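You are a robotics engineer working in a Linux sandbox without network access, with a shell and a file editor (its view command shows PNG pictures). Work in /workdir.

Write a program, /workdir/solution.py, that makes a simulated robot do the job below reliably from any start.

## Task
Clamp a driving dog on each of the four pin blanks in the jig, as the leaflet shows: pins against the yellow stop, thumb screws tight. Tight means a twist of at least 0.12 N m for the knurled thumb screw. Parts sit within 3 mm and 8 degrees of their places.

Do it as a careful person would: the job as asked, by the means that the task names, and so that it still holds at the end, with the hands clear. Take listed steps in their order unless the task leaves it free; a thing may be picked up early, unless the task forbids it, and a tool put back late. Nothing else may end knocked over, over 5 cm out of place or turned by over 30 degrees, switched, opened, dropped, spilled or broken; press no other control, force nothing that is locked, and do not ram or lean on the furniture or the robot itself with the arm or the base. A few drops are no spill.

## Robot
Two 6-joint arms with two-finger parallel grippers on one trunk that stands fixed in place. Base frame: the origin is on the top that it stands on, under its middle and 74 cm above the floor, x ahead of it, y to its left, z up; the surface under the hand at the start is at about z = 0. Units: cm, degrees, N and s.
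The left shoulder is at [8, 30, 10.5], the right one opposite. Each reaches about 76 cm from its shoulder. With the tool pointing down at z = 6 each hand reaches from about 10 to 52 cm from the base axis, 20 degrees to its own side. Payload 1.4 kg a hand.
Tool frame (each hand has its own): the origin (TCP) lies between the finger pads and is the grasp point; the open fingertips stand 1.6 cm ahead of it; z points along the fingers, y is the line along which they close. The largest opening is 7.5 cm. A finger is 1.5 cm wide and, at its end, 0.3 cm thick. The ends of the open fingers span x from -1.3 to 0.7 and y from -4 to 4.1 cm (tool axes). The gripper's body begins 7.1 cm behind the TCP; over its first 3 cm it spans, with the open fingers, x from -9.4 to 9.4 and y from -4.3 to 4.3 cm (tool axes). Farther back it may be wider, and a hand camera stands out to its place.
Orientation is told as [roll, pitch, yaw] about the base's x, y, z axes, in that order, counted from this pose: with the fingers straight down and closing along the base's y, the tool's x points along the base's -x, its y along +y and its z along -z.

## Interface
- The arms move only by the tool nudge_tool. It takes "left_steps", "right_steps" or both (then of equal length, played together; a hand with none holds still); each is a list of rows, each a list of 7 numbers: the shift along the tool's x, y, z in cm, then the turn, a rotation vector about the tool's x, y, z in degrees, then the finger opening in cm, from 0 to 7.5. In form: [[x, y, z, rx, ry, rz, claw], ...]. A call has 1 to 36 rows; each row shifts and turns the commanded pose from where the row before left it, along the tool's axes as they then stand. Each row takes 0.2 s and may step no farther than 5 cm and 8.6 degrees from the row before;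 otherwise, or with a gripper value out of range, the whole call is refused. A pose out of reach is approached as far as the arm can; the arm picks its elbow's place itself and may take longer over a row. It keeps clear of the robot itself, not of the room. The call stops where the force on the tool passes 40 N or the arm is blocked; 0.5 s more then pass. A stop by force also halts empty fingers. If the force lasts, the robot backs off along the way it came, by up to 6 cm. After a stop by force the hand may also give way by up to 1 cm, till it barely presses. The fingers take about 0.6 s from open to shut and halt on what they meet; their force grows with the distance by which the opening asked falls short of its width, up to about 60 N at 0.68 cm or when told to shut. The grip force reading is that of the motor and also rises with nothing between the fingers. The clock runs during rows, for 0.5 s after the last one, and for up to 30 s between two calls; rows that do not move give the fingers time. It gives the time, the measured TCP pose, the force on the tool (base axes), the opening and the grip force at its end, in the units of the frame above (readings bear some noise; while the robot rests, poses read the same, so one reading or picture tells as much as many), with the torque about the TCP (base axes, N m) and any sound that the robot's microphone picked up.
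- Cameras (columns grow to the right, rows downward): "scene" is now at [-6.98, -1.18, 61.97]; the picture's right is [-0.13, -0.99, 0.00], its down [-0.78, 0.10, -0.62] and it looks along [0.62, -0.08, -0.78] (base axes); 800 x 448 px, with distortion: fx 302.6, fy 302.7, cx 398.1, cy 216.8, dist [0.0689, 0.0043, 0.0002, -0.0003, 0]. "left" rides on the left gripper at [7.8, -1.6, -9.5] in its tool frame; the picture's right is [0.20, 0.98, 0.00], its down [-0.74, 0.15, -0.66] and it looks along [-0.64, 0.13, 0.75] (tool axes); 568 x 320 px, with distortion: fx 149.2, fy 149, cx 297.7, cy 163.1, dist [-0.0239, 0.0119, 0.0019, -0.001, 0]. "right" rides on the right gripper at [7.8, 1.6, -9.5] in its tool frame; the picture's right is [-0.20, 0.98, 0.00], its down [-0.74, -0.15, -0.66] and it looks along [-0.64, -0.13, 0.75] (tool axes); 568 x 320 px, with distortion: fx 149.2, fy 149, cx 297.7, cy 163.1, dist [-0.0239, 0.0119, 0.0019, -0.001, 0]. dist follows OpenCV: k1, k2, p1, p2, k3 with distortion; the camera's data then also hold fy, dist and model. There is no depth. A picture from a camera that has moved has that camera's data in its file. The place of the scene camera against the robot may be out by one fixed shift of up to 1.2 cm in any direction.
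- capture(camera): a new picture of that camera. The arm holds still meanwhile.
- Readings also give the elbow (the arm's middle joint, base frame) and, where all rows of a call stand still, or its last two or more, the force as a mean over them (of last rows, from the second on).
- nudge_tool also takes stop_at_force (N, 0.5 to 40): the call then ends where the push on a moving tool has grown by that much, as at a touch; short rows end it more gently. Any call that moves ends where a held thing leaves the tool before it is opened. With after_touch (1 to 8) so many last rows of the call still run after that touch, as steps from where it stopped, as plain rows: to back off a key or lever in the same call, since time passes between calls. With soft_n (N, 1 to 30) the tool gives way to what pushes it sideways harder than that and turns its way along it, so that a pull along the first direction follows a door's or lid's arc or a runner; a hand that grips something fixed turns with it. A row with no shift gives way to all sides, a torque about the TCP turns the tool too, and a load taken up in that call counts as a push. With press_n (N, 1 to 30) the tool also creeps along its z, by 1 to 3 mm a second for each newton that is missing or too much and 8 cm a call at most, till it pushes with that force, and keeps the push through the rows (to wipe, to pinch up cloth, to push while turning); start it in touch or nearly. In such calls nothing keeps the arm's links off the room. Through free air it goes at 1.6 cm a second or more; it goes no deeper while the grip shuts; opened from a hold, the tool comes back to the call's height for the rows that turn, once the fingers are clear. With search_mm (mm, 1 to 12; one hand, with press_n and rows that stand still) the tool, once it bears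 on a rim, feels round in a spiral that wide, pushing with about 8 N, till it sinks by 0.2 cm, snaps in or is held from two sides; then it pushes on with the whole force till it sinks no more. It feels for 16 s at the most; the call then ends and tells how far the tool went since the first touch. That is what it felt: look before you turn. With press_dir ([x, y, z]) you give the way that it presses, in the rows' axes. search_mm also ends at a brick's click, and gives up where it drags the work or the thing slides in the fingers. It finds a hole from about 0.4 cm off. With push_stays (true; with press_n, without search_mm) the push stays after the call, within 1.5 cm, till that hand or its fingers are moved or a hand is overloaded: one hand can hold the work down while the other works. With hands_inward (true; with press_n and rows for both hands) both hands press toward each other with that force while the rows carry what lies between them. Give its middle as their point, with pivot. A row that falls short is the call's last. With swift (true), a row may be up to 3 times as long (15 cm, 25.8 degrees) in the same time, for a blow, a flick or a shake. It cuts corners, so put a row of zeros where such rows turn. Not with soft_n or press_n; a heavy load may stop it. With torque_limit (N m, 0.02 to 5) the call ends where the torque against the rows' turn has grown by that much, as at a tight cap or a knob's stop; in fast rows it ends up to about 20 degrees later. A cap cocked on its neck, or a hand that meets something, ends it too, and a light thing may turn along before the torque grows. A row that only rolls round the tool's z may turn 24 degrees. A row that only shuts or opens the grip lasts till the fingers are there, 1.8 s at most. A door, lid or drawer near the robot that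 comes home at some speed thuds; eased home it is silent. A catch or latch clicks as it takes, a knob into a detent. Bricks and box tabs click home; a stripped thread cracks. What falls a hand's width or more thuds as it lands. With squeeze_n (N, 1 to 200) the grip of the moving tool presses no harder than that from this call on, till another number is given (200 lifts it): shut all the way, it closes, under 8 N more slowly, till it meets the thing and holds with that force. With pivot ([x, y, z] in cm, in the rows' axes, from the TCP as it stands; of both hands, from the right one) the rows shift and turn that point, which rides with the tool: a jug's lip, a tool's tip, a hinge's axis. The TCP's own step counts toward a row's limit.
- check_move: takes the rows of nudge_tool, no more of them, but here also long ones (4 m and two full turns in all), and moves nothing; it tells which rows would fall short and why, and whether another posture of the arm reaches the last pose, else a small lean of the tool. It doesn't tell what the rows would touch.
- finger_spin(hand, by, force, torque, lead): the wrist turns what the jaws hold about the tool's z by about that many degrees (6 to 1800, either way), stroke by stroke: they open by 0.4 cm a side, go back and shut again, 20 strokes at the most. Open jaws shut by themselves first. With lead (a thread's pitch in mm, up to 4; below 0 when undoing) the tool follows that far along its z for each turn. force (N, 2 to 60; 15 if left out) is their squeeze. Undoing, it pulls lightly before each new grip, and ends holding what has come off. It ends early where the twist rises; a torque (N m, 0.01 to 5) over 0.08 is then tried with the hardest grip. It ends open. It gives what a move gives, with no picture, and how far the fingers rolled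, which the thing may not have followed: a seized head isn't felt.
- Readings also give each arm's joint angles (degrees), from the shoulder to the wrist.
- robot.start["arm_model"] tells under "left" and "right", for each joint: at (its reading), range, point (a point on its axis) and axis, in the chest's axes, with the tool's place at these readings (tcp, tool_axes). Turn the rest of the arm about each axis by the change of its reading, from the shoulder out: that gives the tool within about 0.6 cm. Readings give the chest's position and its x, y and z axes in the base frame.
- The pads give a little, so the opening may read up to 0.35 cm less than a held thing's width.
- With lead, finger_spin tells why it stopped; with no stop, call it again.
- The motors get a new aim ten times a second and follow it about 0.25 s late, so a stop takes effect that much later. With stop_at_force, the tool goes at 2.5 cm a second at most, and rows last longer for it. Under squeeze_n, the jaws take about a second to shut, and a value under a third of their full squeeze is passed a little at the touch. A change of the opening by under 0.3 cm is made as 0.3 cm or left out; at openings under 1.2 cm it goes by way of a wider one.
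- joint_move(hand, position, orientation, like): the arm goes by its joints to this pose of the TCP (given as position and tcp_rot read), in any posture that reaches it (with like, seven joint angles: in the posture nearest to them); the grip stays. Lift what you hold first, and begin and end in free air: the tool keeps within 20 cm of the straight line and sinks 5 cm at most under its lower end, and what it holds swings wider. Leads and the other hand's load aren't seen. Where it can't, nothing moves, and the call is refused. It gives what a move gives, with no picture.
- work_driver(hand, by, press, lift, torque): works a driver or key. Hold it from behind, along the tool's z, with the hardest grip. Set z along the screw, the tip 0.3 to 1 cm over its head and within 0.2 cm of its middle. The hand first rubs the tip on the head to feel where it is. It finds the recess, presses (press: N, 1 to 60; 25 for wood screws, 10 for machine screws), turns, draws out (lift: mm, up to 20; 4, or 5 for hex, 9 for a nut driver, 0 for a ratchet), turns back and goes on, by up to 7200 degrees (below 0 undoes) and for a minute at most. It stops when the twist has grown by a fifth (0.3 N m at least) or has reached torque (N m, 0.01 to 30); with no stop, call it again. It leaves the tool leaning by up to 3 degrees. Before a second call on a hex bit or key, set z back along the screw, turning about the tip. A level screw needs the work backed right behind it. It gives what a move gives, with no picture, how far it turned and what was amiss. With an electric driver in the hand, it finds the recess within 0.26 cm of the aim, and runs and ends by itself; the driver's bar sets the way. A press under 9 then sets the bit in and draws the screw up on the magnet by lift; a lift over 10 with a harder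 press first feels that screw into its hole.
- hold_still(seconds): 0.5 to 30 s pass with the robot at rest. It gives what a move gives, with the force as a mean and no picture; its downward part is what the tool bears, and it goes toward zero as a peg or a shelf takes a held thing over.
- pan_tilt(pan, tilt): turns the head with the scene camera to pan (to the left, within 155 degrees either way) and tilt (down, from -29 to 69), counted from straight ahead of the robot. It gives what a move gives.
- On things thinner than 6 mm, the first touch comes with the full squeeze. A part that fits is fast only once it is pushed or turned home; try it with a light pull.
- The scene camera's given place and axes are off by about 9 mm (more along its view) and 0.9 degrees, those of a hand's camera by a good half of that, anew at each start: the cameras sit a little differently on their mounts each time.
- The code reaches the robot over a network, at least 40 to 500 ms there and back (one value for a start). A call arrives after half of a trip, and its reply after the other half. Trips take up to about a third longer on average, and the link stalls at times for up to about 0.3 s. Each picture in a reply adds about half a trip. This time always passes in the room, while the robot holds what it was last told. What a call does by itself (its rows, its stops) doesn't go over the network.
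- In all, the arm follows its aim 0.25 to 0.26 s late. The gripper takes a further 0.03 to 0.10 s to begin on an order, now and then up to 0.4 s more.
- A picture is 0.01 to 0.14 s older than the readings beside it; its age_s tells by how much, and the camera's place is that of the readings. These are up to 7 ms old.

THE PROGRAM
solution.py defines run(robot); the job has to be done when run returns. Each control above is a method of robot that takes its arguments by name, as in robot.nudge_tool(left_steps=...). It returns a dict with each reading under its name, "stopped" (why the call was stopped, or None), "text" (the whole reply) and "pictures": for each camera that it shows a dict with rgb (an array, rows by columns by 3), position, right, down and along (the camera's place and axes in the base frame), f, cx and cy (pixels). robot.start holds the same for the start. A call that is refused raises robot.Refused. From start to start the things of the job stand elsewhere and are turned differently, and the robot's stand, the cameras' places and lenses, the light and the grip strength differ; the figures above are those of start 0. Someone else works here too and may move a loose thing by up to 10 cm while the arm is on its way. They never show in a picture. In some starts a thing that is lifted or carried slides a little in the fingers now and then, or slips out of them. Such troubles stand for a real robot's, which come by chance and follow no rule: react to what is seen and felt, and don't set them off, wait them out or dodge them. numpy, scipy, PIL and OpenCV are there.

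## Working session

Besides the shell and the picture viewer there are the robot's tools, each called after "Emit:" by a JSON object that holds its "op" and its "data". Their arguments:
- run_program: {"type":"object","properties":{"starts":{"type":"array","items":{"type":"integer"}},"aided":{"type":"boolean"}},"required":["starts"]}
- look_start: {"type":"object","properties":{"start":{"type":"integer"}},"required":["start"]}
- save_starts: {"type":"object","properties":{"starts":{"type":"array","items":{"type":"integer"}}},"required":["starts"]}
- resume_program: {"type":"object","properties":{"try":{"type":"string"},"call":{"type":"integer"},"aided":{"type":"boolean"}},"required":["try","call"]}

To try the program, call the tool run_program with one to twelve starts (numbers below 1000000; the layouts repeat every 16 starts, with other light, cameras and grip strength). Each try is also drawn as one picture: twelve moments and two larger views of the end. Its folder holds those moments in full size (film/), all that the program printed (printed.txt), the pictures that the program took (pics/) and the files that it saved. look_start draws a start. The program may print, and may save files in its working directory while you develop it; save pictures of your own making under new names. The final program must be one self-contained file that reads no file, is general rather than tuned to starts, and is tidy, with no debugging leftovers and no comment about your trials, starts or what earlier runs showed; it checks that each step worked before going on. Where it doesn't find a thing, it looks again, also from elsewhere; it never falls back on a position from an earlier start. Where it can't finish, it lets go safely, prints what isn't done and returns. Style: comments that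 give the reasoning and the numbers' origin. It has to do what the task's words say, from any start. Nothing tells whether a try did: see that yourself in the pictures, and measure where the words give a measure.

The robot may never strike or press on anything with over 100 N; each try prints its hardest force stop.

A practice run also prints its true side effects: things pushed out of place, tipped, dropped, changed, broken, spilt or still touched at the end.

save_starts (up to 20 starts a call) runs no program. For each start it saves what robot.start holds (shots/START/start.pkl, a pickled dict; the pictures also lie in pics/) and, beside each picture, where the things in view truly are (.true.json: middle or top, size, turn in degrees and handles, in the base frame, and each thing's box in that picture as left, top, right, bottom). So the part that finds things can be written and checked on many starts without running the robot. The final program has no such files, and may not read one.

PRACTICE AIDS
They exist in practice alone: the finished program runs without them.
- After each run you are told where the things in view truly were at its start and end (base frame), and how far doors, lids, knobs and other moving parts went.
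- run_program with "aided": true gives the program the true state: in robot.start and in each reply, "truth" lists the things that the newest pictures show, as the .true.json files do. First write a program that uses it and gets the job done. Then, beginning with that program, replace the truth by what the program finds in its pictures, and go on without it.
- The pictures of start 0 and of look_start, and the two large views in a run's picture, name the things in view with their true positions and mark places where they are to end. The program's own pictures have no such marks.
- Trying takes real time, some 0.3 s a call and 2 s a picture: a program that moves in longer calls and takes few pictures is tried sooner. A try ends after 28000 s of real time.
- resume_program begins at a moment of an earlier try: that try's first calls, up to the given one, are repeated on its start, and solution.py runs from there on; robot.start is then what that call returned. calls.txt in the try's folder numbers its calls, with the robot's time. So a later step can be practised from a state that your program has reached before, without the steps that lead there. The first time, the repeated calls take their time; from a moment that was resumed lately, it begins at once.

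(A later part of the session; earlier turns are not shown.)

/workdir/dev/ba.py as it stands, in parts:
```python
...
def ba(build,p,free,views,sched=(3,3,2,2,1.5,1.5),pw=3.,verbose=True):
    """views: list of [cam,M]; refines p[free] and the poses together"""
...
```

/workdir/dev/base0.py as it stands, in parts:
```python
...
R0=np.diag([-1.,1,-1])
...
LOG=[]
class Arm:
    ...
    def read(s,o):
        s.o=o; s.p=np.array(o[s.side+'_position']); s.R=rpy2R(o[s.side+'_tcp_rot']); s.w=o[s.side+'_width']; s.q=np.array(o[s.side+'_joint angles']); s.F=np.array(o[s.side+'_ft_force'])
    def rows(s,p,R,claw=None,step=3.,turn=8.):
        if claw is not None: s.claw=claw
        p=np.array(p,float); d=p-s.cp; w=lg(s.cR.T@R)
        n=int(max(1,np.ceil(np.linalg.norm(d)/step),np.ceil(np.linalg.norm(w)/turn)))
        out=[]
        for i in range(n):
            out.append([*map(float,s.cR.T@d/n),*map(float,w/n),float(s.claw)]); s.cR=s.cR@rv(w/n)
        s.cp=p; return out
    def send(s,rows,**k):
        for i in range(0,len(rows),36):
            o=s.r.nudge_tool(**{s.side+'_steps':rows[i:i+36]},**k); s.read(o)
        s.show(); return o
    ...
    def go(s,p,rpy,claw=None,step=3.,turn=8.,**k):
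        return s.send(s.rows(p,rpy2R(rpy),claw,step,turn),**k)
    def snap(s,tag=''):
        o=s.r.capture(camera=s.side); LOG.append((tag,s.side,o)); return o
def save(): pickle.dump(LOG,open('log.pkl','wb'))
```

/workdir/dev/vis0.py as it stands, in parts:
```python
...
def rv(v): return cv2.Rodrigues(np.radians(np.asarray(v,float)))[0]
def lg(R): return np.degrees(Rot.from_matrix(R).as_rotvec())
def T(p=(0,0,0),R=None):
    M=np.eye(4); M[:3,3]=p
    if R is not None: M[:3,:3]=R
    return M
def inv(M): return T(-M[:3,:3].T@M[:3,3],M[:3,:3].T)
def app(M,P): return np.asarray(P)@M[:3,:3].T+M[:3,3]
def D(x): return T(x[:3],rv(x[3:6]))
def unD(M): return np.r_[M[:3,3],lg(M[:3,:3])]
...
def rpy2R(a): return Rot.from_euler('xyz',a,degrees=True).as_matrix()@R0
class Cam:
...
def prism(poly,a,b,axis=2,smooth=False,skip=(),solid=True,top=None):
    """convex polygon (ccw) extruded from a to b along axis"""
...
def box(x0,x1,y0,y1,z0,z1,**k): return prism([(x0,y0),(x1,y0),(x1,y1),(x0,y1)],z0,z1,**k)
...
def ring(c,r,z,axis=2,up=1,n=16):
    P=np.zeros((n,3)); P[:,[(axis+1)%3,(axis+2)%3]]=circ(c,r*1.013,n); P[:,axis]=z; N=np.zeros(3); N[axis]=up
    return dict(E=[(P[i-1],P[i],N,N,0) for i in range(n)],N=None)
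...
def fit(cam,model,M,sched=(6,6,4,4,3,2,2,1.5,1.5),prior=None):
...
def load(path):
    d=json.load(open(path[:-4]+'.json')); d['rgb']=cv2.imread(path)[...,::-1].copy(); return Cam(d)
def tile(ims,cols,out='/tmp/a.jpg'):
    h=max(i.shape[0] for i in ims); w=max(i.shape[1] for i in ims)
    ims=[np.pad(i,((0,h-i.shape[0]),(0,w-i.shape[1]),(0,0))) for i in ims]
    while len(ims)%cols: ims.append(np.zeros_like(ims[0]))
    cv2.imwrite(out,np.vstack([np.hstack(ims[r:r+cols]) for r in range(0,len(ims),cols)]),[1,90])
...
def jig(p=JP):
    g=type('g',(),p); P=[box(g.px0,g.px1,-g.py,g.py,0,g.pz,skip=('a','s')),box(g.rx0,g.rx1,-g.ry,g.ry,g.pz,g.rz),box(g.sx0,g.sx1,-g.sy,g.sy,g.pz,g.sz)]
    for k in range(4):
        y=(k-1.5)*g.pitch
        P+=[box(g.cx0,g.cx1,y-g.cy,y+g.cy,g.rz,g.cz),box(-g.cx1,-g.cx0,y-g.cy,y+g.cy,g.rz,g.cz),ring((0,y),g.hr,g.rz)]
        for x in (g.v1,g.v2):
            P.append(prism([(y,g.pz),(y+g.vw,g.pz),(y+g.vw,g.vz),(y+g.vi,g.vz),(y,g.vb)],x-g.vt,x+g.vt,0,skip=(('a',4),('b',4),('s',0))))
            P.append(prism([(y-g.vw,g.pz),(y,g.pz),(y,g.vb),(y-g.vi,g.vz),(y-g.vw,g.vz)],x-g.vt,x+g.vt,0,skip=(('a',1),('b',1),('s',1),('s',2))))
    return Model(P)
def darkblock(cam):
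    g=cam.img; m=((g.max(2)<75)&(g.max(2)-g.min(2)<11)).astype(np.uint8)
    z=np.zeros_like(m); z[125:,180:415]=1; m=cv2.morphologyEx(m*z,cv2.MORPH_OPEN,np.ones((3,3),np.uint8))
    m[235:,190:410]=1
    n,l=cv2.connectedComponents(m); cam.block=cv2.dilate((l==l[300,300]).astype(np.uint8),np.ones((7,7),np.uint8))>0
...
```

View /tmp/a.jpg

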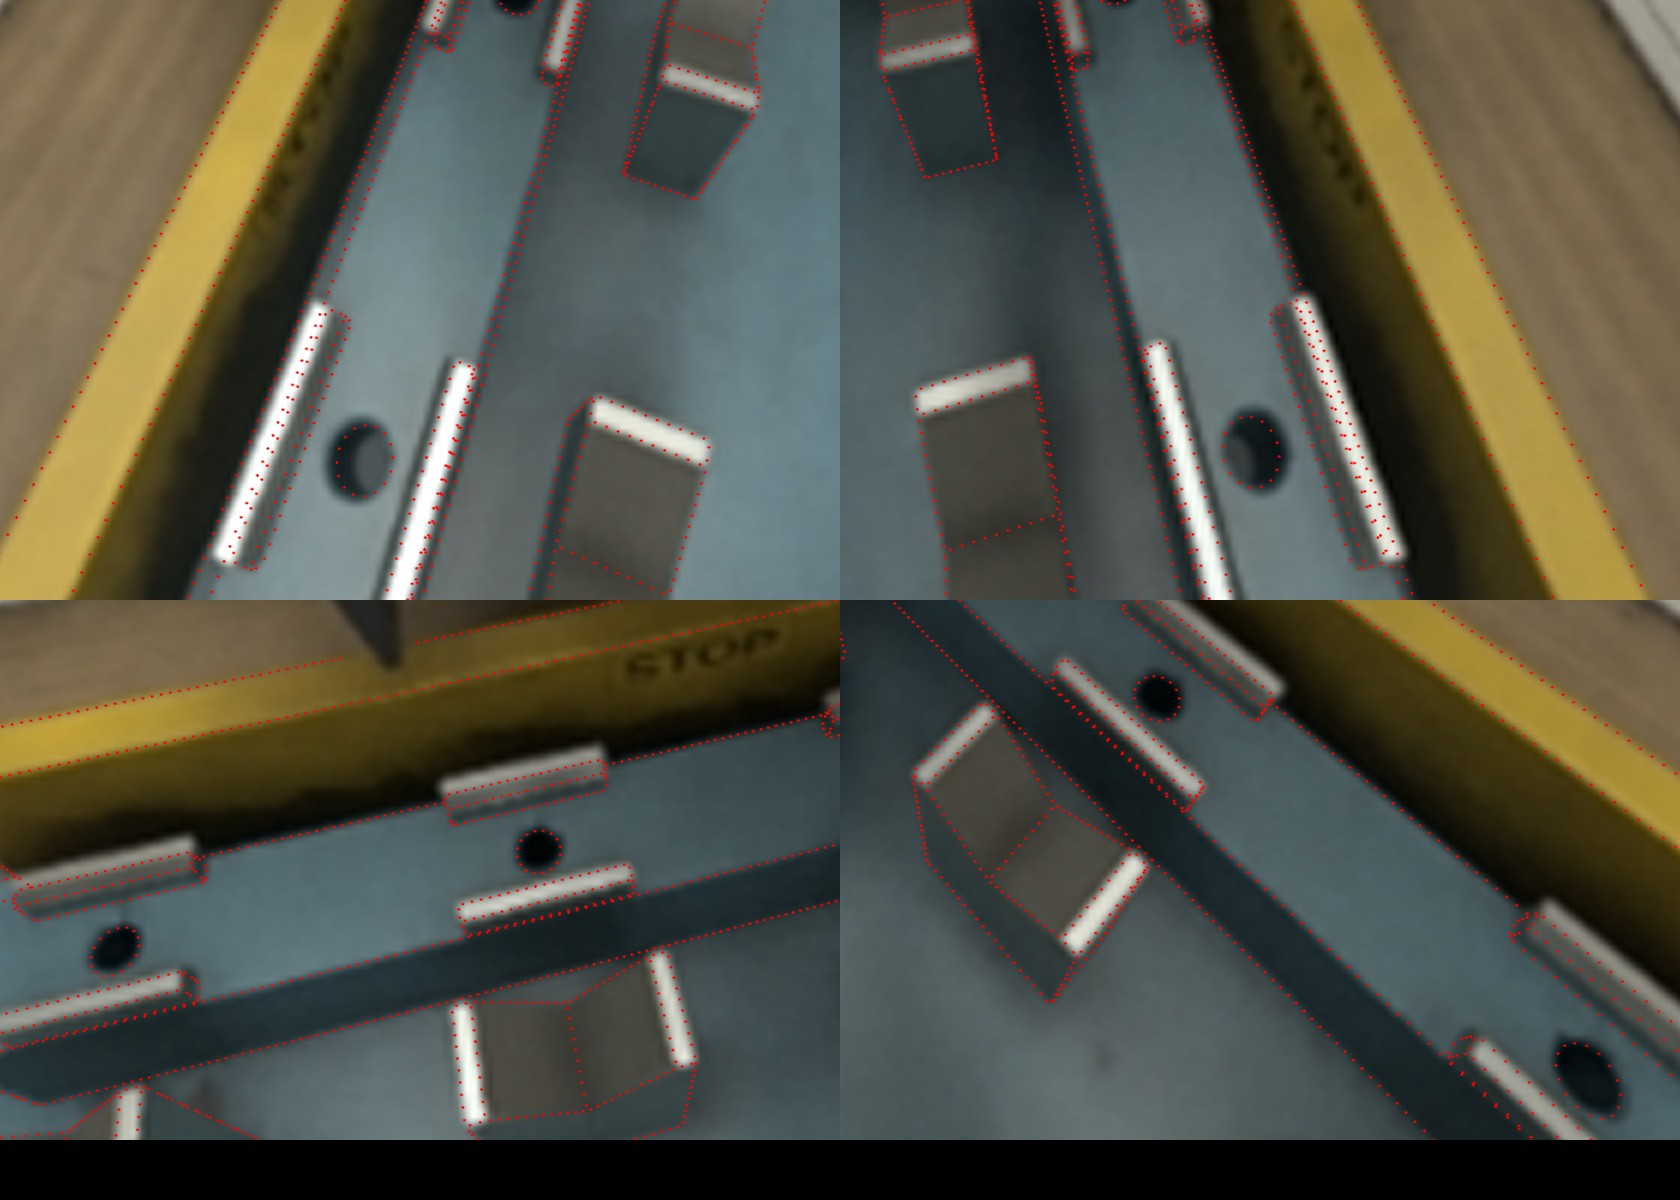

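```bash
cd /workdir/dev; cat > kin0.py <<'EOF'
from vis0 import *
class Kin:
    def __init__(s,start,side):
        m=start['arm_model'][side]; s.idx=[0,1,3,4,5,6]; ch=np.array(start['chest position'])
        s.at=np.array(m['at'])[s.idx]; s.lo,s.hi=np.array(m['range'])[s.idx].T
        s.pt=np.array(m['point'])[s.idx]+ch; s.ax=np.array(m['axis'])[s.idx]; s.ax/=np.linalg.norm(s.ax,axis=1)[:,None]
        u,_,v=np.linalg.svd(np.array(m['tool_axes']).T); s.M=T(np.array(m['tcp'])+ch,u@v)
    def fk(s,q,jac=False):
        M=np.eye(4); A=[];P=[]
        for a,p,d in zip(s.ax,s.pt,q-s.at):
            A.append(M[:3,:3]@a);P.append(app(M,p)); R=rv(a*d); M=M@T(p-R@p,R)
        M=M@s.M
        if not jac: return M
        A=np.array(A);P=np.array(P)
        return M,np.vstack([np.cross(A,M[:3,3]-P).T*np.pi/180,A.T]),P
    def ik(s,G,q,margin=0,n=60):
        q=np.array(q,float); w=np.array([1,1,1,.2,.2,.2])
        for i in range(n):
            M,J,_=s.fk(q,True); e=np.r_[G[:3,3]-M[:3,3],lg(G[:3,:3]@M[:3,:3].T)]*w; J=J*w[:,None]
            if np.abs(e).max()<.005: break
            dq=np.linalg.solve(J.T@J+np.eye(6)*1e-4*(1+e@e),J.T@e)
            q=np.clip(q+dq*min(1,25/np.abs(dq).max()),s.lo+margin,s.hi-margin)
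        return q,np.linalg.norm(e)
EOF
cat > /tmp/m.py <<'EOF'
import sys,re; sys.path.insert(0,'/workdir/dev')
from kin0 import *
st=pickle.load(open('/workdir/shots/4/start.pkl','rb'))
K=Kin(st,'right');L=Kin(st,'left')
print(np.round(K.pt,2)); 
for l in open('/workdir/runs/003_start4/printed.txt'):
    if l.startswith('right t'):
        a=[np.array(x.split(),float) for x in re.findall(r'\[([^\]]+)\]',l)]
        M=K.fk(a[5][K.idx]); print((M[:3,3]-a[0]-a[2]).round(2),end='')
print()
def scan(K,p,name):
    out=''
    for yaw in range(-180,180,15):
        b=p-K.pt[0]; az=np.degrees(np.arctan2(b[1],b[0])); sg=K.ax[0][2]
        q,e=K.ik(T(p,rpy2R([0,0,yaw])),[az*sg,25,76,79,89,np.clip(sg*((az-yaw+180)%360-180),-117,117)])
        out+=(' %3d'%q[2] if e<.05 else '   .')
    print('%-22s'%name,out)
print(' '*22,''.join('%4d'%y for y in range(-180,180,15)))
for z in (7.5,12):
  print(z)
  for x in (33,47,54): scan(K,np.array([x,-6,z]),f'B R {x}')
  for x in (33,47,54): scan(L,np.array([x,-6,z]),f'B L {x}')
  for y in (-7,-28): scan(K,np.array([36,y,z]),f'A R {y}')
  for y in (-27,-34,-48): scan(K,np.array([26,y,z]),f'C R {y}')
  for y in (-27,-34,-48): scan(K,np.array([18,y,z]),f'C Rpin {y}')
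EOF
export OPENBLAS_NUM_THREADS=1; time python3 /tmp/m.py
```

```text
[[  6.03 -30.     6.42]
 [  7.06 -31.71  10.51]
 [  7.54 -32.5   36.9 ]
 [ 20.56 -54.1   36.45]
 [ 22.54 -57.39  28.99]
 [ 20.45 -53.98  25.52]]
[-0.02  0.02  0.01][-0.01  0.   -0.  ][0.04 0.02 0.01][0.03 0.01 0.01][ 0.   -0.01 -0.  ][0.02 0.03 0.02][ 0.03  0.01 -0.03][0.01 0.01 0.01][-0.01  0.03 -0.01][0.05 0.01 0.04][ 0.01 -0.03 -0.03][ 0.03 -0.02 -0.  ][ 0.06 -0.02  0.03][ 0.01 -0.03 -0.03][0.02 0.01 0.  ]
                       -180-165-150-135-120-105 -90 -75 -60 -45 -30 -15   0  15  30  45  60  75  90 105 120 135 150 165
7.5
B R 33                    .   .   .   .   .   .   .  97  93  90  87  83  81  78  77  77  78  79  82  85  88  91  95  98
B R 47                    .   .   .   .   .   .  55  48  40   .   .   .   .   .   .   .   .   .   .   .  39  48  55   .
B R 54                    .   .   .   .   .   .   .   .   .   .   .   .   .   .   .   .   .   .   .   .   .   .   .   .
B L 33                    .  65  59  53  46   .   .   .   .   .   .   .  39  46  53  60  65   .   .   .   .   .   .   .
B L 47                    .   .   .   .   .   .   .   .   .   .   .   .   .   .   .   .   .   .   .   .   .   .   .   .
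B L 54                    .   .   .   .   .   .   .   .   .   .   .   .   .   .   .   .   .   .   .   .   .   .   .   .
A R -7                    .   .   .   .   .   .   .  91  87  84  80  77  74  72  71  71  72  74  77  80  84  87  91   .
A R -28                   .   .   .   . 113 110 108 105 102 100  98  97  96  97  97  99 101 104 106 109 112   .   .   .
C R -27                   .   .   .   . 132 130 128 126 125 123 121 120 120 120 120 121 123 124 126 128 130 132   .   .
C R -34                   .   .   . 131 129 128 126 124 122 121 120 120 120 120 121 123 125 127 129 130   .   .   .   .
C R -48                   . 120 117 115 112 110 108 106 105 105 105 106 107 109 111 114 116 119   .   .   .   .   .   .
C Rpin -27                .   .   .   . 142 141 140 138 137 136 135 134 134 134 134 134 135 136 137 139 140 141 142   .
C Rpin -34                .   . 141 140 139 138 137 135 134 134 133 133 133 134 135 136 137 138 140 141   .   .   .   .
C Rpin -48              129 127 125 123 121 120 118 117 117 117 118 119 120 122 124 126 128   .   .   .   .   .   .   .
12
B R 33                    .   .   .   .   .   .   .  87  84  80  77  73  70  68  67  66  67  69  72  75  78  82  86  89
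B R 47                    .   .   .   .   .   .   .   .   .   .   .   .   .   .   .   .   .   .   .   .   .   .   .   .
B R 54                    .   .   .   .   .   .   .   .   .   .   .   .   .   .   .   .   .   .   .   .   .   .   .   .
B L 33                    .   .   .   .   .   .   .   .   .   .   .   .   .   .   .   .  52   .   .   .   .   .   .   .
B L 47                    .   .   .   .   .   .   .   .   .   .   .   .   .   .   .   .   .   .   .   .   .   .   .   .
B L 54                    .   .   .   .   .   .   .   .   .   .   .   .   .   .   .   .   .   .   .   .   .   .   .   .
A R -7                    .   .   .   .   .   .   .  81  78  74  70  66  63  60  59  59  60  63  66  70  74  78  81   .
A R -28                   .   .   .   . 104 101  99  96  93  91  89  88  87  87  88  90  92  95  97 100 103   .   .   .
C R -27                   .   .   .   . 122 121 119 117 115 114 112 111 111 111 111 112 113 115 117 119 120 122   .   .
C R -34                   .   .   . 121 120 118 116 114 113 112 111 110 110 111 112 113 115 117 119 121   .   .   .   .
C R -48                   . 110 108 106 103 101  99  97  96  96  96  97  98 100 102 105 107 109   .   .   .   .   .   .
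C Rpin -27                .   .   .   .   . 130 129 128 127 126 125 124 124 124 124 124 125 126 127 128 129 130   .   .
C Rpin -34                .   . 131 130 129 128 126 125 124 124 123 123 124 124 125 126 127 128 129 130   .   .   .   .
C Rpin -48              120 118 116 114 112 110 109 108 108 108 109 110 111 113 115 117 119   .   .   .   .   .   .   .
real	0m18.783s
user	0m18.726s
sys	0m0.049s
```

```bash
cd /workdir/dev; cat > e2.py <<'EOF'
def run(robot):
    a=Arm(robot,'right'); L=[]
    def rec(tag):
        o={k:v for k,v in a.o.items() if k not in('pictures','truth')}; L.append((tag,a.cp.copy(),a.cR.copy(),o))
    a.show=lambda:None
    rec('start')
    a.send([[0,0,0,0,0,0,7.5]]*3); rec('zero')
    a.send([[0,0,0,0,0,0,7.5]]*3); rec('zero')
    a.go([28,-30,13],[0,0,0]); rec('go')
    rng=np.random.default_rng(0)
    for ax in range(6):
        for s in [1]*5+[-1]*10+[1]*5:
            d=np.zeros(7); d[ax]=s*(.25 if ax<3 else 1); d[6]=7.5
            a.send(a.rows(a.cp+a.cR@d[:3],a.cR@rv(d[3:6]))+[[0,0,0,0,0,0,7.5]]*2); rec(f'ax{ax}')
    for i in range(40):
        p=np.array([rng.uniform(22,38),rng.uniform(-45,-5),rng.uniform(11,14)]); az=np.degrees(np.arctan2(p[1]+30,p[0]-6))
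        a.send(a.rows(p,rpy2R([rng.uniform(-8,8),rng.uniform(-15,-3),az+rng.uniform(-70,70)]))+[[0,0,0,0,0,0,7.5]]*2); rec('rand')
        if p[1]>-32: a.snap(len(L)-1)
    o=robot.joint_move(hand='right',position=[30,-20,13],orientation=[0,0,0]); a.read(o); a.cp=np.array([30.,-20,13]); a.cR=R0.copy(); rec('jm'); print(o['text'])
    a.send([[0,0,0,0,0,0,7.5]]*3); rec('zero')
    pickle.dump(L,open('L.pkl','wb')); save()
EOF
cat base0.py e2.py > ../solution.py
```

```text
(no output)
```

Emit:
{"op": "run_program", "data": {"starts": [4]}}

```text
start 4: the program ran to its end; ended at 318 s after 195 calls; force stops 0; side effects: none; picture: runs/004_start4/film.png
truly, at the start (base frame, cm): tailed driving dog middle [33.3, -41.8, 3.7], turned -67.0 degrees; plain pin blank middle [31.5, 31.6, 2.6], turned -73.0 degrees; tailed driving dog middle [35.8, -47.7, 3.7], turned -67.0 degrees; plain pin blank middle [32.8, 27.6, 2.6], turned -73.0 degrees; tailed driving dog middle [39.2, -39.4, 3.7], turned -67.0 degrees; plain pin blank middle [34.0, 23.6, 2.6], turned -73.0 degrees; tailed driving dog middle [41.7, -45.3, 3.7], turned -67.0 degrees; plain pin blank middle [35.2, 19.6, 2.6], turned -73.0 degrees; knurled thumb screw middle [19.1, -38.8, 1.8], turned -80.0 degrees; knurled thumb screw middle [20.0, -43.9, 1.8], turned -80.0 degrees; knurled thumb screw middle [24.2, -37.9, 1.8], turned -80.0 degrees; knurled thumb screw middle [25.1, -43.0, 1.8], turned -80.0 degrees; pin rest middle [33.4, 25.6, 1.4], turned -73.0 degrees; screw block middle [22.1, -40.9, 0.9], turned -80.0 degrees; dog block middle [37.5, -43.5, 1.4], turned -67.0 degrees; brown crate middle [67.0, 35.5, 5.2], turned -87.0 degrees
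truly, at the end (base frame, cm): tailed driving dog middle [33.3, -41.8, 3.7], turned -67.0 degrees; plain pin blank middle [31.5, 31.6, 2.6], turned -73.0 degrees; tailed driving dog middle [35.8, -47.7, 3.7], turned -67.0 degrees; plain pin blank middle [32.8, 27.6, 2.6], turned -73.0 degrees; tailed driving dog middle [39.2, -39.4, 3.7], turned -67.0 degrees; plain pin blank middle [34.0, 23.6, 2.6], turned -73.0 degrees; tailed driving dog middle [41.7, -45.3, 3.7], turned -67.0 degrees; plain pin blank middle [35.2, 19.6, 2.6], turned -73.0 degrees; knurled thumb screw middle [19.1, -38.8, 1.8], turned -80.0 degrees; knurled thumb screw middle [20.0, -43.9, 1.8], turned -80.0 degrees; knurled thumb screw middle [24.2, -37.9, 1.8], turned -80.0 degrees; knurled thumb screw middle [25.1, -43.0, 1.8], turned -80.0 degrees; pin rest middle [33.4, 25.6, 1.4], turned -73.0 degrees; screw block middle [22.1, -40.9, 0.9], turned -80.0 degrees; leaflet middle [56.3, -13.4, 13.3], turned -91.0 degrees; dog block middle [37.5, -43.5, 1.4], turned -67.0 degrees
clock: 316.9
left_position: [39.69, 29.44, 11.75]
left_tcp_rot: [-0.6, 0.4, 0.4]
left_ft_force: [-0.3, -0.3, -0.1]
left_moment: [0.03, 0.0, -0.06]
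left_width: 7.49
left_gripper_force: 0.1
left_joint angles: [0.5, 24.8, 0.0, 76.1, 79.5, 89.4, 0.9]
left_elbow: [19.11, 29.91, 34.51]
right_position: [29.36, -20.22, 12.9]
right_tcp_rot: [0.9, 0.6, 6.3]
right_ft_force: [-5.3, -0.9, -3.5]
right_moment: [0.05, 0.07, 0.01]
right_width: 7.49
right_gripper_force: 0.1
right_joint angles: [19.8, 5.4, 0.0, 98.1, 76.8, 89.0, 13.4]
right_elbow: [10.19, -28.5, 36.81]
chest position: [0.03, -0.0, 10.51]
chest axes: [[1.0, 0.0, 0.0], [0.0, 1.0, 0.0], [0.0, 0.0, 1.0]]
head pan, tilt: [2.7, 58.1]
```

```bash
cd /workdir/dev; cat > /tmp/m.py <<'EOF'
import sys,re; sys.path.insert(0,'/workdir/dev')
from kin0 import *
np.set_printoptions(precision=2,suppress=True,linewidth=200)
st=pickle.load(open('/workdir/shots/4/start.pkl','rb'))
K=Kin(st,'right')
L=pickle.load(open('/workdir/runs/004_start4/L.pkl','rb'))
out=[]
for i,(tag,cp,cR,o) in enumerate(L):
    q=np.array(o['right_joint angles'])[K.idx]; qc,e=K.ik(T(cp,cR),q)
    M,J,P=K.fk(q,True); tau=np.array(o['right_ft_force'])@J[:3]*180/np.pi/100+np.array(o['right_moment'])@J[3:]
    out.append((tag,q,qc,tau))
    if i<4 or tag in('jm','zero') or tag=='ax2' or (tag=='ax5' and i%2) or (tag=='rand' and i%3==0): print(tag,q,qc-q,tau,o['stopped'] or '')
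pickle.dump(out,open('/tmp/out.pkl','wb'))
E=np.array([o[2]-o[1] for o in out[4:-2]]);Tq=np.array([o[3] for o in out[4:-2]])
for j in range(6):
    a=np.polyfit(Tq[:,j],E[:,j],1); print(j,a,np.std(E[:,j]-np.polyval(a,Tq[:,j])),E[:,j].min(),E[:,j].max())
EOF
export OPENBLAS_NUM_THREADS=1; python3 /tmp/m.py
```

```text
start [-58.9   2.  102.8  76.1  90.6 -58.4] [-0.06 -0.06  0.08 -0.11 -0.04 -0.05] [-0.11 -0.15 -0.28 -0.1   0.14 -0.04] 
zero [-58.9   2.  102.8  76.1  90.6 -58.4] [-0.06 -0.06  0.08 -0.11 -0.04 -0.05] [ 0.04  0.03  0.03  0.01 -0.04 -0.01] 
zero [-58.9   2.  102.8  76.1  90.6 -58.4] [-0.06 -0.06  0.08 -0.11 -0.04 -0.05] [ 0.14 -0.09 -0.26 -0.11 -0.06  0.01] 
go [ -0.5  -2.8 106.5  76.5  89.7  -2.5] [ 0.48  0.94 -1.18  0.02  0.29  2.48] [-0.04  0.5   1.62  0.84  0.04 -0.01] 
ax2 [ -0.4  -1.1 105.   76.5  89.7  -0.6] [ 0.38 -0.75  0.87 -0.53  0.29  0.58] [-0.4  -0.47 -1.91 -1.13  0.27 -0.13] 
ax2 [ -0.4  -1.1 105.4  76.2  89.7  -0.6] [ 0.38 -0.74  1.03 -0.8   0.29  0.58] [-0.36 -0.21 -1.38 -0.89  0.29 -0.11] 
ax2 [ -0.4  -1.1 105.9  75.8  89.7  -0.6] [ 0.38 -0.73  1.09 -0.96  0.29  0.58] [-0.12 -0.08 -1.19 -0.87  0.09 -0.06] 
ax2 [ -0.3  -1.1 106.6  75.   89.7  -0.5] [ 0.28 -0.71  0.94 -0.73  0.29  0.48] [-0.17 -0.37 -1.55 -0.86  0.17 -0.12] 
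ax2 [ -0.3  -1.1 107.2  74.5  89.7  -0.5] [ 0.28 -0.69  0.89 -0.8   0.29  0.48] [-0.33 -0.52 -1.91 -1.05  0.25 -0.14] 
ax2 [ -0.3  -1.1 107.2  74.5  89.7  -0.5] [ 0.28 -0.72  0.35 -0.23  0.29  0.48] [-0.27 -0.22 -0.67 -0.3   0.24 -0.13] 
ax2 [ -0.3  -1.2 107.2  74.6  89.7  -0.5] [ 0.28 -0.64 -0.2   0.23  0.29  0.48] [-0.3   0.29  0.11 -0.23  0.2  -0.12] 
ax2 [ -0.3  -1.2 107.1  74.8  89.7  -0.4] [ 0.28 -0.64 -0.66  0.6   0.3   0.39] [-0.17  0.4   0.76  0.14  0.14 -0.1 ] 
ax2 [ -0.3  -1.2 106.8  75.4  89.7  -0.4] [ 0.28 -0.65 -0.93  0.57  0.3   0.39] [-0.29  0.42  0.94  0.27  0.26 -0.13] 
ax2 [ -0.3  -1.2 106.4  75.9  89.7  -0.4] [ 0.28 -0.65 -1.1   0.64  0.3   0.39] [-0.14  0.77  0.87 -0.19  0.09 -0.04] 
ax2 [ -0.3  -1.2 105.7  76.4  89.7  -0.4] [ 0.28 -0.64 -0.97  0.71  0.3   0.39] [-0.04  0.74  1.26  0.22  0.   -0.07] 
ax2 [ -0.2  -1.2 105.2  77.1  89.7  -0.4] [ 0.18 -0.63 -1.05  0.57  0.3   0.39] [-0.15  0.74  1.26  0.18  0.09 -0.09] 
ax2 [ -0.2  -1.2 104.6  77.7  89.7  -0.4] [ 0.18 -0.62 -1.03  0.54  0.3   0.39] [-0.12  0.71  1.03 -0.03  0.14 -0.12] 
ax2 [ -0.2  -1.2 104.   78.2  89.7  -0.4] [ 0.18 -0.59 -1.02  0.61  0.3   0.39] [-0.18  0.61  1.15  0.26  0.08 -0.04] 
ax2 [ -0.2  -1.2 103.3  78.9  89.7  -0.4] [ 0.18 -0.57 -0.92  0.48  0.3   0.39] [-0.14  0.72  1.35  0.26  0.12 -0.04] 
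ax2 [ -0.2  -1.2 103.2  78.8  89.7  -0.4] [ 0.18 -0.6  -0.22  0.01  0.29  0.39] [-0.07  0.23  0.18 -0.13  0.03 -0.04] 
ax2 [ -0.2  -1.2 103.3  78.7  89.7  -0.4] [ 0.18 -0.61  0.26 -0.45  0.29  0.39] [ 0.06  0.08 -0.45 -0.43 -0.03 -0.06] 
ax2 [ -0.2  -1.2 103.3  78.3  89.7  -0.4] [ 0.18 -0.63  0.85 -0.62  0.3   0.38] [-0.49 -0.43 -1.5  -0.73  0.36 -0.12] 
ax2 [ -0.2  -1.2 103.9  77.8  89.7  -0.4] [ 0.18 -0.64  0.83 -0.69  0.3   0.38] [-0.   -0.38 -1.63 -0.92  0.   -0.02] 
ax2 [ -0.2  -1.2 104.2  77.4  89.7  -0.4] [ 0.18 -0.65  1.1  -0.86  0.3   0.38] [-0.02 -0.26 -1.38 -0.86 -0.02 -0.09] 
ax5 [ -0.4  -2.3 106.   76.3  89.6   0.9] [ 0.05  0.44 -0.68  0.23  0.4   0.75] [ 0.26  0.38  1.97  1.22 -0.17 -0.  ] 
ax5 [ -0.4  -2.3 106.   76.2  89.6   2.5] [-0.29  0.43 -0.67  0.33  0.4   0.81] [ 0.26  0.46  1.52  0.74 -0.11 -0.06] 
ax5 [ -0.6  -2.3 105.9  76.2  89.6   3.5] [-0.09  0.43 -0.57  0.34  0.4  -0.18] [ 0.31  0.34  1.42  0.87 -0.23  0.05] 
ax5 [ -0.5  -2.3 105.9  76.3  89.6   2.2] [ 0.15  0.45 -0.59  0.24  0.4  -0.55] [-0.05  0.5   1.65  0.79 -0.03  0.07] 
ax5 [ -0.3  -2.2 105.8  76.3  89.6   0.3] [ 0.28  0.35 -0.49  0.24  0.4  -0.31] [-0.04  0.41  1.84  1.11 -0.01  0.06] 
ax5 [ -0.1  -2.2 105.8  76.3  89.6  -1.1] [ 0.42  0.35 -0.49  0.24  0.4  -0.58] [ 0.03  0.34  1.68  1.   -0.09  0.08] 
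ax5 [  0.4  -2.2 105.7  76.3  89.7  -2.6] [ 0.25  0.33 -0.38  0.24  0.3  -0.74] [-0.25  0.49  1.55  0.73  0.1   0.05] 
ax5 [  0.4  -2.2 105.7  76.3  89.7  -3.8] [ 0.25  0.33 -0.37  0.24  0.3   0.45] [-0.35  0.45  1.52  0.69  0.24 -0.08] 
ax5 [  0.4  -2.2 105.6  76.3  89.7  -2.3] [-0.08  0.34 -0.29  0.24  0.3   0.62] [-0.18  0.41  1.6   0.88  0.16 -0.12] 
ax5 [  0.2  -2.2 105.6  76.3  89.7  -0.6] [-0.22  0.35 -0.29  0.24  0.3   0.58] [ 0.07  0.15  1.09  0.74 -0.04 -0.07] 
rand [-21.8  16.2  83.9  74.4  94.3  -2.3] [-0.01  0.98 -1.17  0.78  0.64 -0.63] [-0.19  1.09  2.87  1.83 -0.08  0.11] 
rand [ -2.3   0.6 105.8  65.   89.3  21.9] [-0.08 -0.98  0.91 -0.72  0.81  0.83] [ 0.25 -0.31 -1.75 -1.23 -0.23  0.04] 
rand [ 42.    0.9 101.2  78.5  95.6  56.6] [ 0.13  0.67 -0.69  0.51  0.42  1.01] [ 0.05  0.68  2.24  1.3   0.12 -0.28] 
rand [ 55.2   1.1 103.9  64.9  87.2 -53. ] [ 0.16  0.93 -0.94  0.62  0.49 -0.61] [-0.1   0.89  2.35  1.36 -0.19  0.29] 
rand [ 29.2   1.2 101.2  71.4  77.2 -35.4] [ 0.22 -1.02  0.91 -0.9  -0.67  0.36] [-0.56 -0.6  -2.28 -1.49  0.38 -0.27] 
rand [ 39.6  19.6  81.6  73.4  82.1 -57.4] [-0.37  1.14 -1.09  0.76 -0.67 -0.69] [ 0.09  1.4   2.99  1.9  -0.09  0.36] 
rand [  4.2 -13.6 112.   71.5  96.   34.3] [-0.29 -0.26  0.59 -0.67 -0.17 -0.72] [ 0.38 -0.4  -1.43 -0.73 -0.36  0.21] 
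rand [-4.5 10.6 91.9 72.5 91.7 44.1] [-0.38  0.78 -0.84  0.57  0.65  0.91] [ 0.5   0.83  2.36  1.46 -0.08 -0.24] 
rand [-14.4  12.4  87.7  70.6  98.4  12.2] [-0.36  0.84 -1.12  0.93  0.77  0.52] [ 0.12  0.98  2.74  1.81 -0.18 -0.1 ] 
rand [ 30.1  25.4  71.1  83.5  82.  -34.4] [ 0.28  1.02 -0.61  0.55 -0.24 -0.47] [-0.21  0.87  2.69  2.09  0.1   0.26] 
rand [-25.5  -3.9 104.9  67.5  80.2 -37.3] [-0.27  0.62 -1.36  1.2  -0.39 -0.65] [ 0.17  0.71  2.31  1.37 -0.06  0.2 ] 
rand [ -1.8 -21.9 124.2  63.9  89.3   9.9] [ 0.06 -0.84  0.79 -0.52 -0.13  1.12] [-0.04 -0.47 -1.66 -0.83  0.04 -0.03] 
rand [ -2.6  -0.9 103.3  69.7  85.4 -37.2] [ 0.36  0.75 -0.91  0.61 -0.36 -0.35] [-0.22  0.73  2.44  1.46  0.06  0.21] 
jm [19.8  5.4 98.1 76.8 89.  13.4] [-0.4   0.81 -1.18  0.06  1.    6.  ] [ 0.32  0.74  2.04  1.16 -0.18 -0.03] 
zero [19.7  5.5 97.9 76.8 89.5 18.8] [-0.31  0.7  -0.97  0.05  0.5   0.6 ] [ 0.36  0.58  2.17  1.35 -0.17 -0.08] 
0 [-0.81  0.05] 0.19418634382951996 -0.5208781922179808 0.5871568313254318
1 [ 1.23 -0.32] 0.39398127360129076 -1.3627591006427742 1.3202817298891674
2 [-0.45  0.07] 0.2474590925566974 -1.3553282825448605 1.31761202924487
3 [ 0.33 -0.03] 0.4361922313242839 -1.0702134184234282 1.2299241439456665
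4 [0.28 0.22] 0.3456778589600502 -0.6910992386530381 0.9858173516864213
5 [-2.71  0.11] 0.36996442657186385 -0.9128412588354684 1.1587091260646218
```

```bash
cd /workdir/dev; python3 - <<'EOF'
import re
s=open('vis0.py').read()
s=s.replace("P+=[box(g.cx0,g.cx1,y-g.cy,y+g.cy,g.rz,g.cz),box(-g.cx1,-g.cx0,y-g.cy,y+g.cy,g.rz,g.cz),ring((0,y),g.hr,g.rz)]",
"ch=[(g.rz,g.cx0),(g.cm,g.cx0),(g.cz,g.cxm),(g.cz,g.cx1),(g.rz,g.cx1)]\n        P+=[prism(ch,y-g.cy,y+g.cy,1),prism([(z,-x) for z,x in ch[::-1]],y-g.cy,y+g.cy,1),ring((0,y),g.hr,g.rz)]")
s=s.replace("hr=.35,","hr=.35,cm=4.2,cxm=1.,")
open('vis0.py','w').write(s)
EOF
cat > /tmp/m.py <<'EOF'
import sys,re; sys.path.insert(0,'/workdir/dev')
from kin0 import *
from ba import ba
from scipy.optimize import least_squares
np.set_printoptions(precision=2,suppress=True,linewidth=200)
p,views,hv=pickle.load(open('jig.pkl','rb'))
for k in ('px0','px1','rx0','rx1','sx0','sx1','v1','v2'): p[k]-=.09
for v in hv: v[1]=v[1]@T((.09,0,0))
p.update(cx0=.78,cx1=1.2,cxm=.95,cm=4.2,cz=4.5)
J=jig(p)
L=pickle.load(open('/workdir/runs/004_start4/L.pkl','rb'));G=pickle.load(open('/workdir/runs/004_start4/log.pkl','rb'))
V=[];rng=np.random.default_rng(0)
for i,side,o in G:
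    c=Cam(o['pictures']['right']); darkblock(c)
    W=T((36,-17.6,-.8),rv((-.7,1,1.2)))
    M,q=max((fit(c,J,inv(c.given)@W@D(rng.normal(0,1,6)*[.5,.7,.2,.3,.3,.3])) for k in range(5)),key=lambda t:t[1])
    if q>.5: V.append([c,M,i])
print(len(V),len(G))
vv=[v[:2] for v in V]
free=[k for k in p if k not in('pitch','pz','bx0','bx1','by')]
p,q=ba(jig,p,free,vv+hv,sched=(2,2,1.5,1.5,1,1))
pickle.dump((p,[(v[0],w[1],v[2]) for v,w in zip(V,vv)],hv),open('jig2.pkl','wb'))
EOF
export OPENBLAS_NUM_THREADS=1; python3 /tmp/m.py
cat > /tmp/m2.py <<'EOF'
import sys,re; sys.path.insert(0,'/workdir/dev')
from kin0 import *
from scipy.optimize import least_squares
np.set_printoptions(precision=2,suppress=True,linewidth=200)
p,V,hv=pickle.load(open('jig2.pkl','rb'))
st=pickle.load(open('/workdir/shots/4/start.pkl','rb')); K=Kin(st,'right')
L=pickle.load(open('/workdir/runs/004_start4/L.pkl','rb'))
dat=[]
for c,M,i in V:
    o=L[i][3]; q=np.array(o['right_joint angles'])[K.idx]; Tr=T(o['right_position'],rpy2R(o['right_tcp_rot']))
    qc,_=K.ik(T(L[i][1],L[i][2]),q)
    mount=inv(Tr)@c.given
    dat.append((q,c.given,M,qc-q,mount))
print(np.array([unD(d[4]) for d in dat]).std(0))
mount=dat[0][4]
for d in dat: d[0][:]=K.ik(d[1]@inv(mount),d[0])[0]
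def run(use):
    def res(x):
        W=T((36,-17.6,0))@D(x[:6]); r=[]
        for q,g,M,e,_ in dat:
            Mq,J,P=K.fk(q,True)
            grav=J[2]*180/np.pi/30
            dq=x[12:18]*use[0]+x[18:24]*grav*use[1]+x[24:30]*np.clip(e/.4,-1,1)*use[2]+x[31:37]*(q-[0,10,90,75,90,0])/50*use[3]
            pred=K.fk(q+dq)@D(x[6:12]); Ms=M.copy(); Ms[:3,3]*=1+x[30]*.01
            r.append(unD(inv(pred)@W@inv(Ms)@inv(mount))*[1,1,1,.3,.3,.3])
        return np.r_[np.ravel(r),x*.02]
    s=least_squares(res,np.zeros(37)); r=s.fun[:-37].reshape(-1,6)/[1,1,1,.3,.3,.3]
    print(use,'rms',r.std(0)); print('  W',s.x[:6],'mount',s.x[6:12],'\n  off',s.x[12:18],'grav',s.x[18:24],'\n  back',s.x[24:30],'scale',s.x[30].round(2),'gain',s.x[31:37])
for u in ((0,0,0,0),(1,0,0,0),(1,0,1,0),(1,1,1,0),(1,1,1,1)): run(u)
EOF
python3 /tmp/m2.py
```

```text
23 30
{'pitch': 7.0, 'px0': -12.707, 'px1': 3.245, 'py': 15.859, 'pz': 0.583, 'rx0': -1.188, 'rx1': 1.234, 'ry': 12.976, 'rz': 3.741, 'sx0': 2.154, 'sx1': 3.115, 'sy': 12.964, 'sz': 6.064, 'cx0': 0.775, 'cx1': 1.214, 'cy': 1.395, 'cz': 4.578, 'hr': 0.371, 'v1': -3.404, 'v2': -10.596, 'vt': 0.696, 'vw': 1.494, 'vi': 1.238, 'vz': 5.769, 'vb': 4.535, 'bx0': -11.861, 'bx1': 0.194, 'by': 14.583, 'cxm': 0.924, 'cm': 4.211}
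[0.76 0.63 0.69 0.79 0.66 0.72 0.64 0.77 0.73 0.66 0.62 0.64 0.63 0.68 0.64 0.73 0.75 0.7  0.69 0.75 0.7  0.71 0.77 0.69 0.67 0.73 0.75 0.75 0.71 0.7  0.7 ]
[0.03 0.03 0.02 0.09 0.07 0.09]
(0, 0, 0, 0) rms [0.09 0.08 0.12 0.22 0.3  0.18]
  W [-0.74  0.46  0.61 -0.21  0.98 -0.15] mount [ 0.5   0.57 -1.38 -0.34 -0.01  1.39] 
  off [0. 0. 0. 0. 0. 0.] grav [0. 0. 0. 0. 0. 0.] 
  back [0. 0. 0. 0. 0. 0.] scale -1.19 gain [0. 0. 0. 0. 0. 0.]
(1, 0, 0, 0) rms [0.04 0.05 0.02 0.11 0.1  0.16]
  W [-0.08  0.79 -0.02  0.12  0.83 -0.1 ] mount [ 0.75  0.54 -1.39 -0.08  0.29  0.51] 
  off [-0.33  0.9  -0.38 -1.13 -0.63  0.55] grav [0. 0. 0. 0. 0. 0.] 
  back [0. 0. 0. 0. 0. 0.] scale 0.51 gain [0. 0. 0. 0. 0. 0.]
(1, 0, 1, 0) rms [0.02 0.03 0.03 0.09 0.09 0.08]
  W [-0.1   0.77 -0.01  0.11  0.85 -0.12] mount [ 0.71  0.54 -1.31 -0.09  0.21  0.51] 
  off [-0.31  0.91 -0.48 -0.95 -0.61  0.55] grav [ 0.  0.  0. -0. -0.  0.] 
  back [-0.21 -0.05 -0.05 -0.06 -0.08 -0.05] scale 0.33 gain [0. 0. 0. 0. 0. 0.]
(1, 1, 1, 0) rms [0.02 0.03 0.02 0.07 0.08 0.08]
  W [-0.1   0.77 -0.25  0.08  0.88 -0.11] mount [ 0.76  0.53 -1.06 -0.07  0.29  0.5 ] 
  off [-0.32  0.83 -0.6  -0.9  -0.62  0.54] grav [-0.   -0.11 -0.07 -1.12 -0.97 -0.86] 
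  back [-0.21 -0.04 -0.04 -0.04 -0.07 -0.05] scale 0.34 gain [0. 0. 0. 0. 0. 0.]
(1, 1, 1, 1) rms [0.02 0.03 0.02 0.07 0.08 0.07]
  W [-0.16  0.73 -0.11  0.08  0.89 -0.13] mount [ 0.71  0.52 -1.01 -0.07  0.26  0.5 ] 
  off [-0.29  1.16 -0.97 -0.75 -0.63  0.54] grav [-0.    0.39 -0.53 -0.49 -0.9  -0.22] 
  back [-0.21 -0.04 -0.03 -0.03 -0.08 -0.06] scale -0.1 gain [-0.12  0.17 -0.28 -0.44 -0.08  0.02]
```

```bash
cd /workdir/dev; cat > e3.py <<'EOF'
def run(robot):
    a=Arm(robot,'right'); b=Arm(robot,'left'); a.show=b.show=lambda:None
    def snap(x,tag):
        o=x.snap((tag,{k:v for k,v in x.o.items() if k not in('pictures','truth')}))
    a.go([26,-30,13],[0,0,0])
    a.go([22,-2,13],[0,-5,90])
    b.go([28,25,13],[0,0,0])
    for w in (7.5,6,4.5,3,1.5,0):
        a.send([[0,0,0,0,0,0,w]]*5); a.claw=w; snap(a,'w')
    b.go([22,14,13],[0,-25,-90]);
    for w in (7.5,4.5,2,0):
        b.send([[0,0,0,0,0,0,w]]*5); b.claw=w; snap(b,'w')
    b.go([22,14,13],[0,-25,-90],7.5)
    robot.pan_tilt(pan=0,tilt=55)
    for yaw in (90,135,45,0,-45):
        a.go([24,-3,14],[0,0,yaw],3); snap(b,'other'); LOG.append((('scene',{k:v for k,v in a.o.items() if k not in('pictures','truth')}),'scene',robot.capture(camera='scene')))
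    a.go([24,-3,14],[0,0,45],3)
    a.go([22,-3,36],[0,-60,70],3); LOG.append((('scene',{k:v for k,v in a.o.items() if k not in('pictures','truth')}),'scene',robot.capture(camera='scene')))
    b.go([28,25,13],[0,0,0])
    for p,r in (([30,25,9],[0,0,0]),([33,25,7],[0,0,30]),([33,25,7],[0,0,-70]),([33,25,7],[0,0,90]),([38,22,6],[0,0,15])):
        b.go(p,r); snap(b,'pins')
    save()
EOF
cat base0.py e3.py > ../solution.py
```

```text
(no output)
```

Emit:
{"op": "run_program", "data": {"starts": [4]}}

```text
start 4: the program ran to its end; ended at 75 s after 55 calls; force stops 0; side effects: none; picture: runs/005_start4/film.png
truly, at the start (base frame, cm): tailed driving dog middle [33.3, -41.8, 3.7], turned -67.0 degrees; plain pin blank middle [31.5, 31.6, 2.6], turned -73.0 degrees; tailed driving dog middle [35.8, -47.7, 3.7], turned -67.0 degrees; plain pin blank middle [32.8, 27.6, 2.6], turned -73.0 degrees; tailed driving dog middle [39.2, -39.4, 3.7], turned -67.0 degrees; plain pin blank middle [34.0, 23.6, 2.6], turned -73.0 degrees; tailed driving dog middle [41.7, -45.3, 3.7], turned -67.0 degrees; plain pin blank middle [35.2, 19.6, 2.6], turned -73.0 degrees; knurled thumb screw middle [19.1, -38.8, 1.8], turned -80.0 degrees; knurled thumb screw middle [20.0, -43.9, 1.8], turned -80.0 degrees; knurled thumb screw middle [24.2, -37.9, 1.8], turned -80.0 degrees; knurled thumb screw middle [25.1, -43.0, 1.8], turned -80.0 degrees; pin rest middle [33.4, 25.6, 1.4], turned -73.0 degrees; screw block middle [22.1, -40.9, 0.9], turned -80.0 degrees; dog block middle [37.5, -43.5, 1.4], turned -67.0 degrees; brown crate middle [67.0, 35.5, 5.2], turned -87.0 degrees
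truly, at the end (base frame, cm): tailed driving dog middle [33.3, -41.8, 3.7], turned -67.0 degrees; plain pin blank middle [31.5, 31.6, 2.6], turned -73.0 degrees; tailed driving dog middle [35.8, -47.7, 3.7], turned -67.0 degrees; plain pin blank middle [32.8, 27.6, 2.6], turned -73.0 degrees; tailed driving dog middle [39.2, -39.4, 3.7], turned -67.0 degrees; plain pin blank middle [34.0, 23.6, 2.6], turned -73.0 degrees; plain pin blank middle [35.2, 19.6, 2.6], turned -73.0 degrees; knurled thumb screw middle [19.1, -38.8, 1.8], turned -80.0 degrees; knurled thumb screw middle [24.2, -37.9, 1.8], turned -80.0 degrees; knurled thumb screw middle [25.1, -43.0, 1.8], turned -80.0 degrees; pin rest middle [33.4, 25.6, 1.4], turned -73.0 degrees; brown crate middle [67.0, 35.5, 5.2], turned -87.0 degrees; leaflet middle [56.3, -13.4, 13.3], turned -91.0 degrees; screw block middle [22.1, -40.9, 0.9], turned -80.0 degrees
```

```bash
cd /workdir/dev; cat > /tmp/m.py <<'EOF'
import sys; sys.path.insert(0,'/workdir/dev')
from kin0 import *
G=pickle.load(open('/workdir/runs/005_start4/log.pkl','rb'))
ims=[]
for (t,r),s,o in G:
    im=o['pictures'][s]['rgb'][...,::-1]
    if t=='scene': ims.append(cv2.resize(im[100:330,270:560],None,fx=1.39,fy=1.39,interpolation=cv2.INTER_CUBIC))
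    if t=='pins': ims.append(im[::-1,::-1][:,80:483])
for k in (0,4,5,9,10): 
    (t,r),s,o=G[k]; ims.append(o['pictures'][s]['rgb'][::-1,::-1,::-1][:,80:483])
tile(ims,4)
EOF
python3 /tmp/m.py
```

```text
(no output)
```

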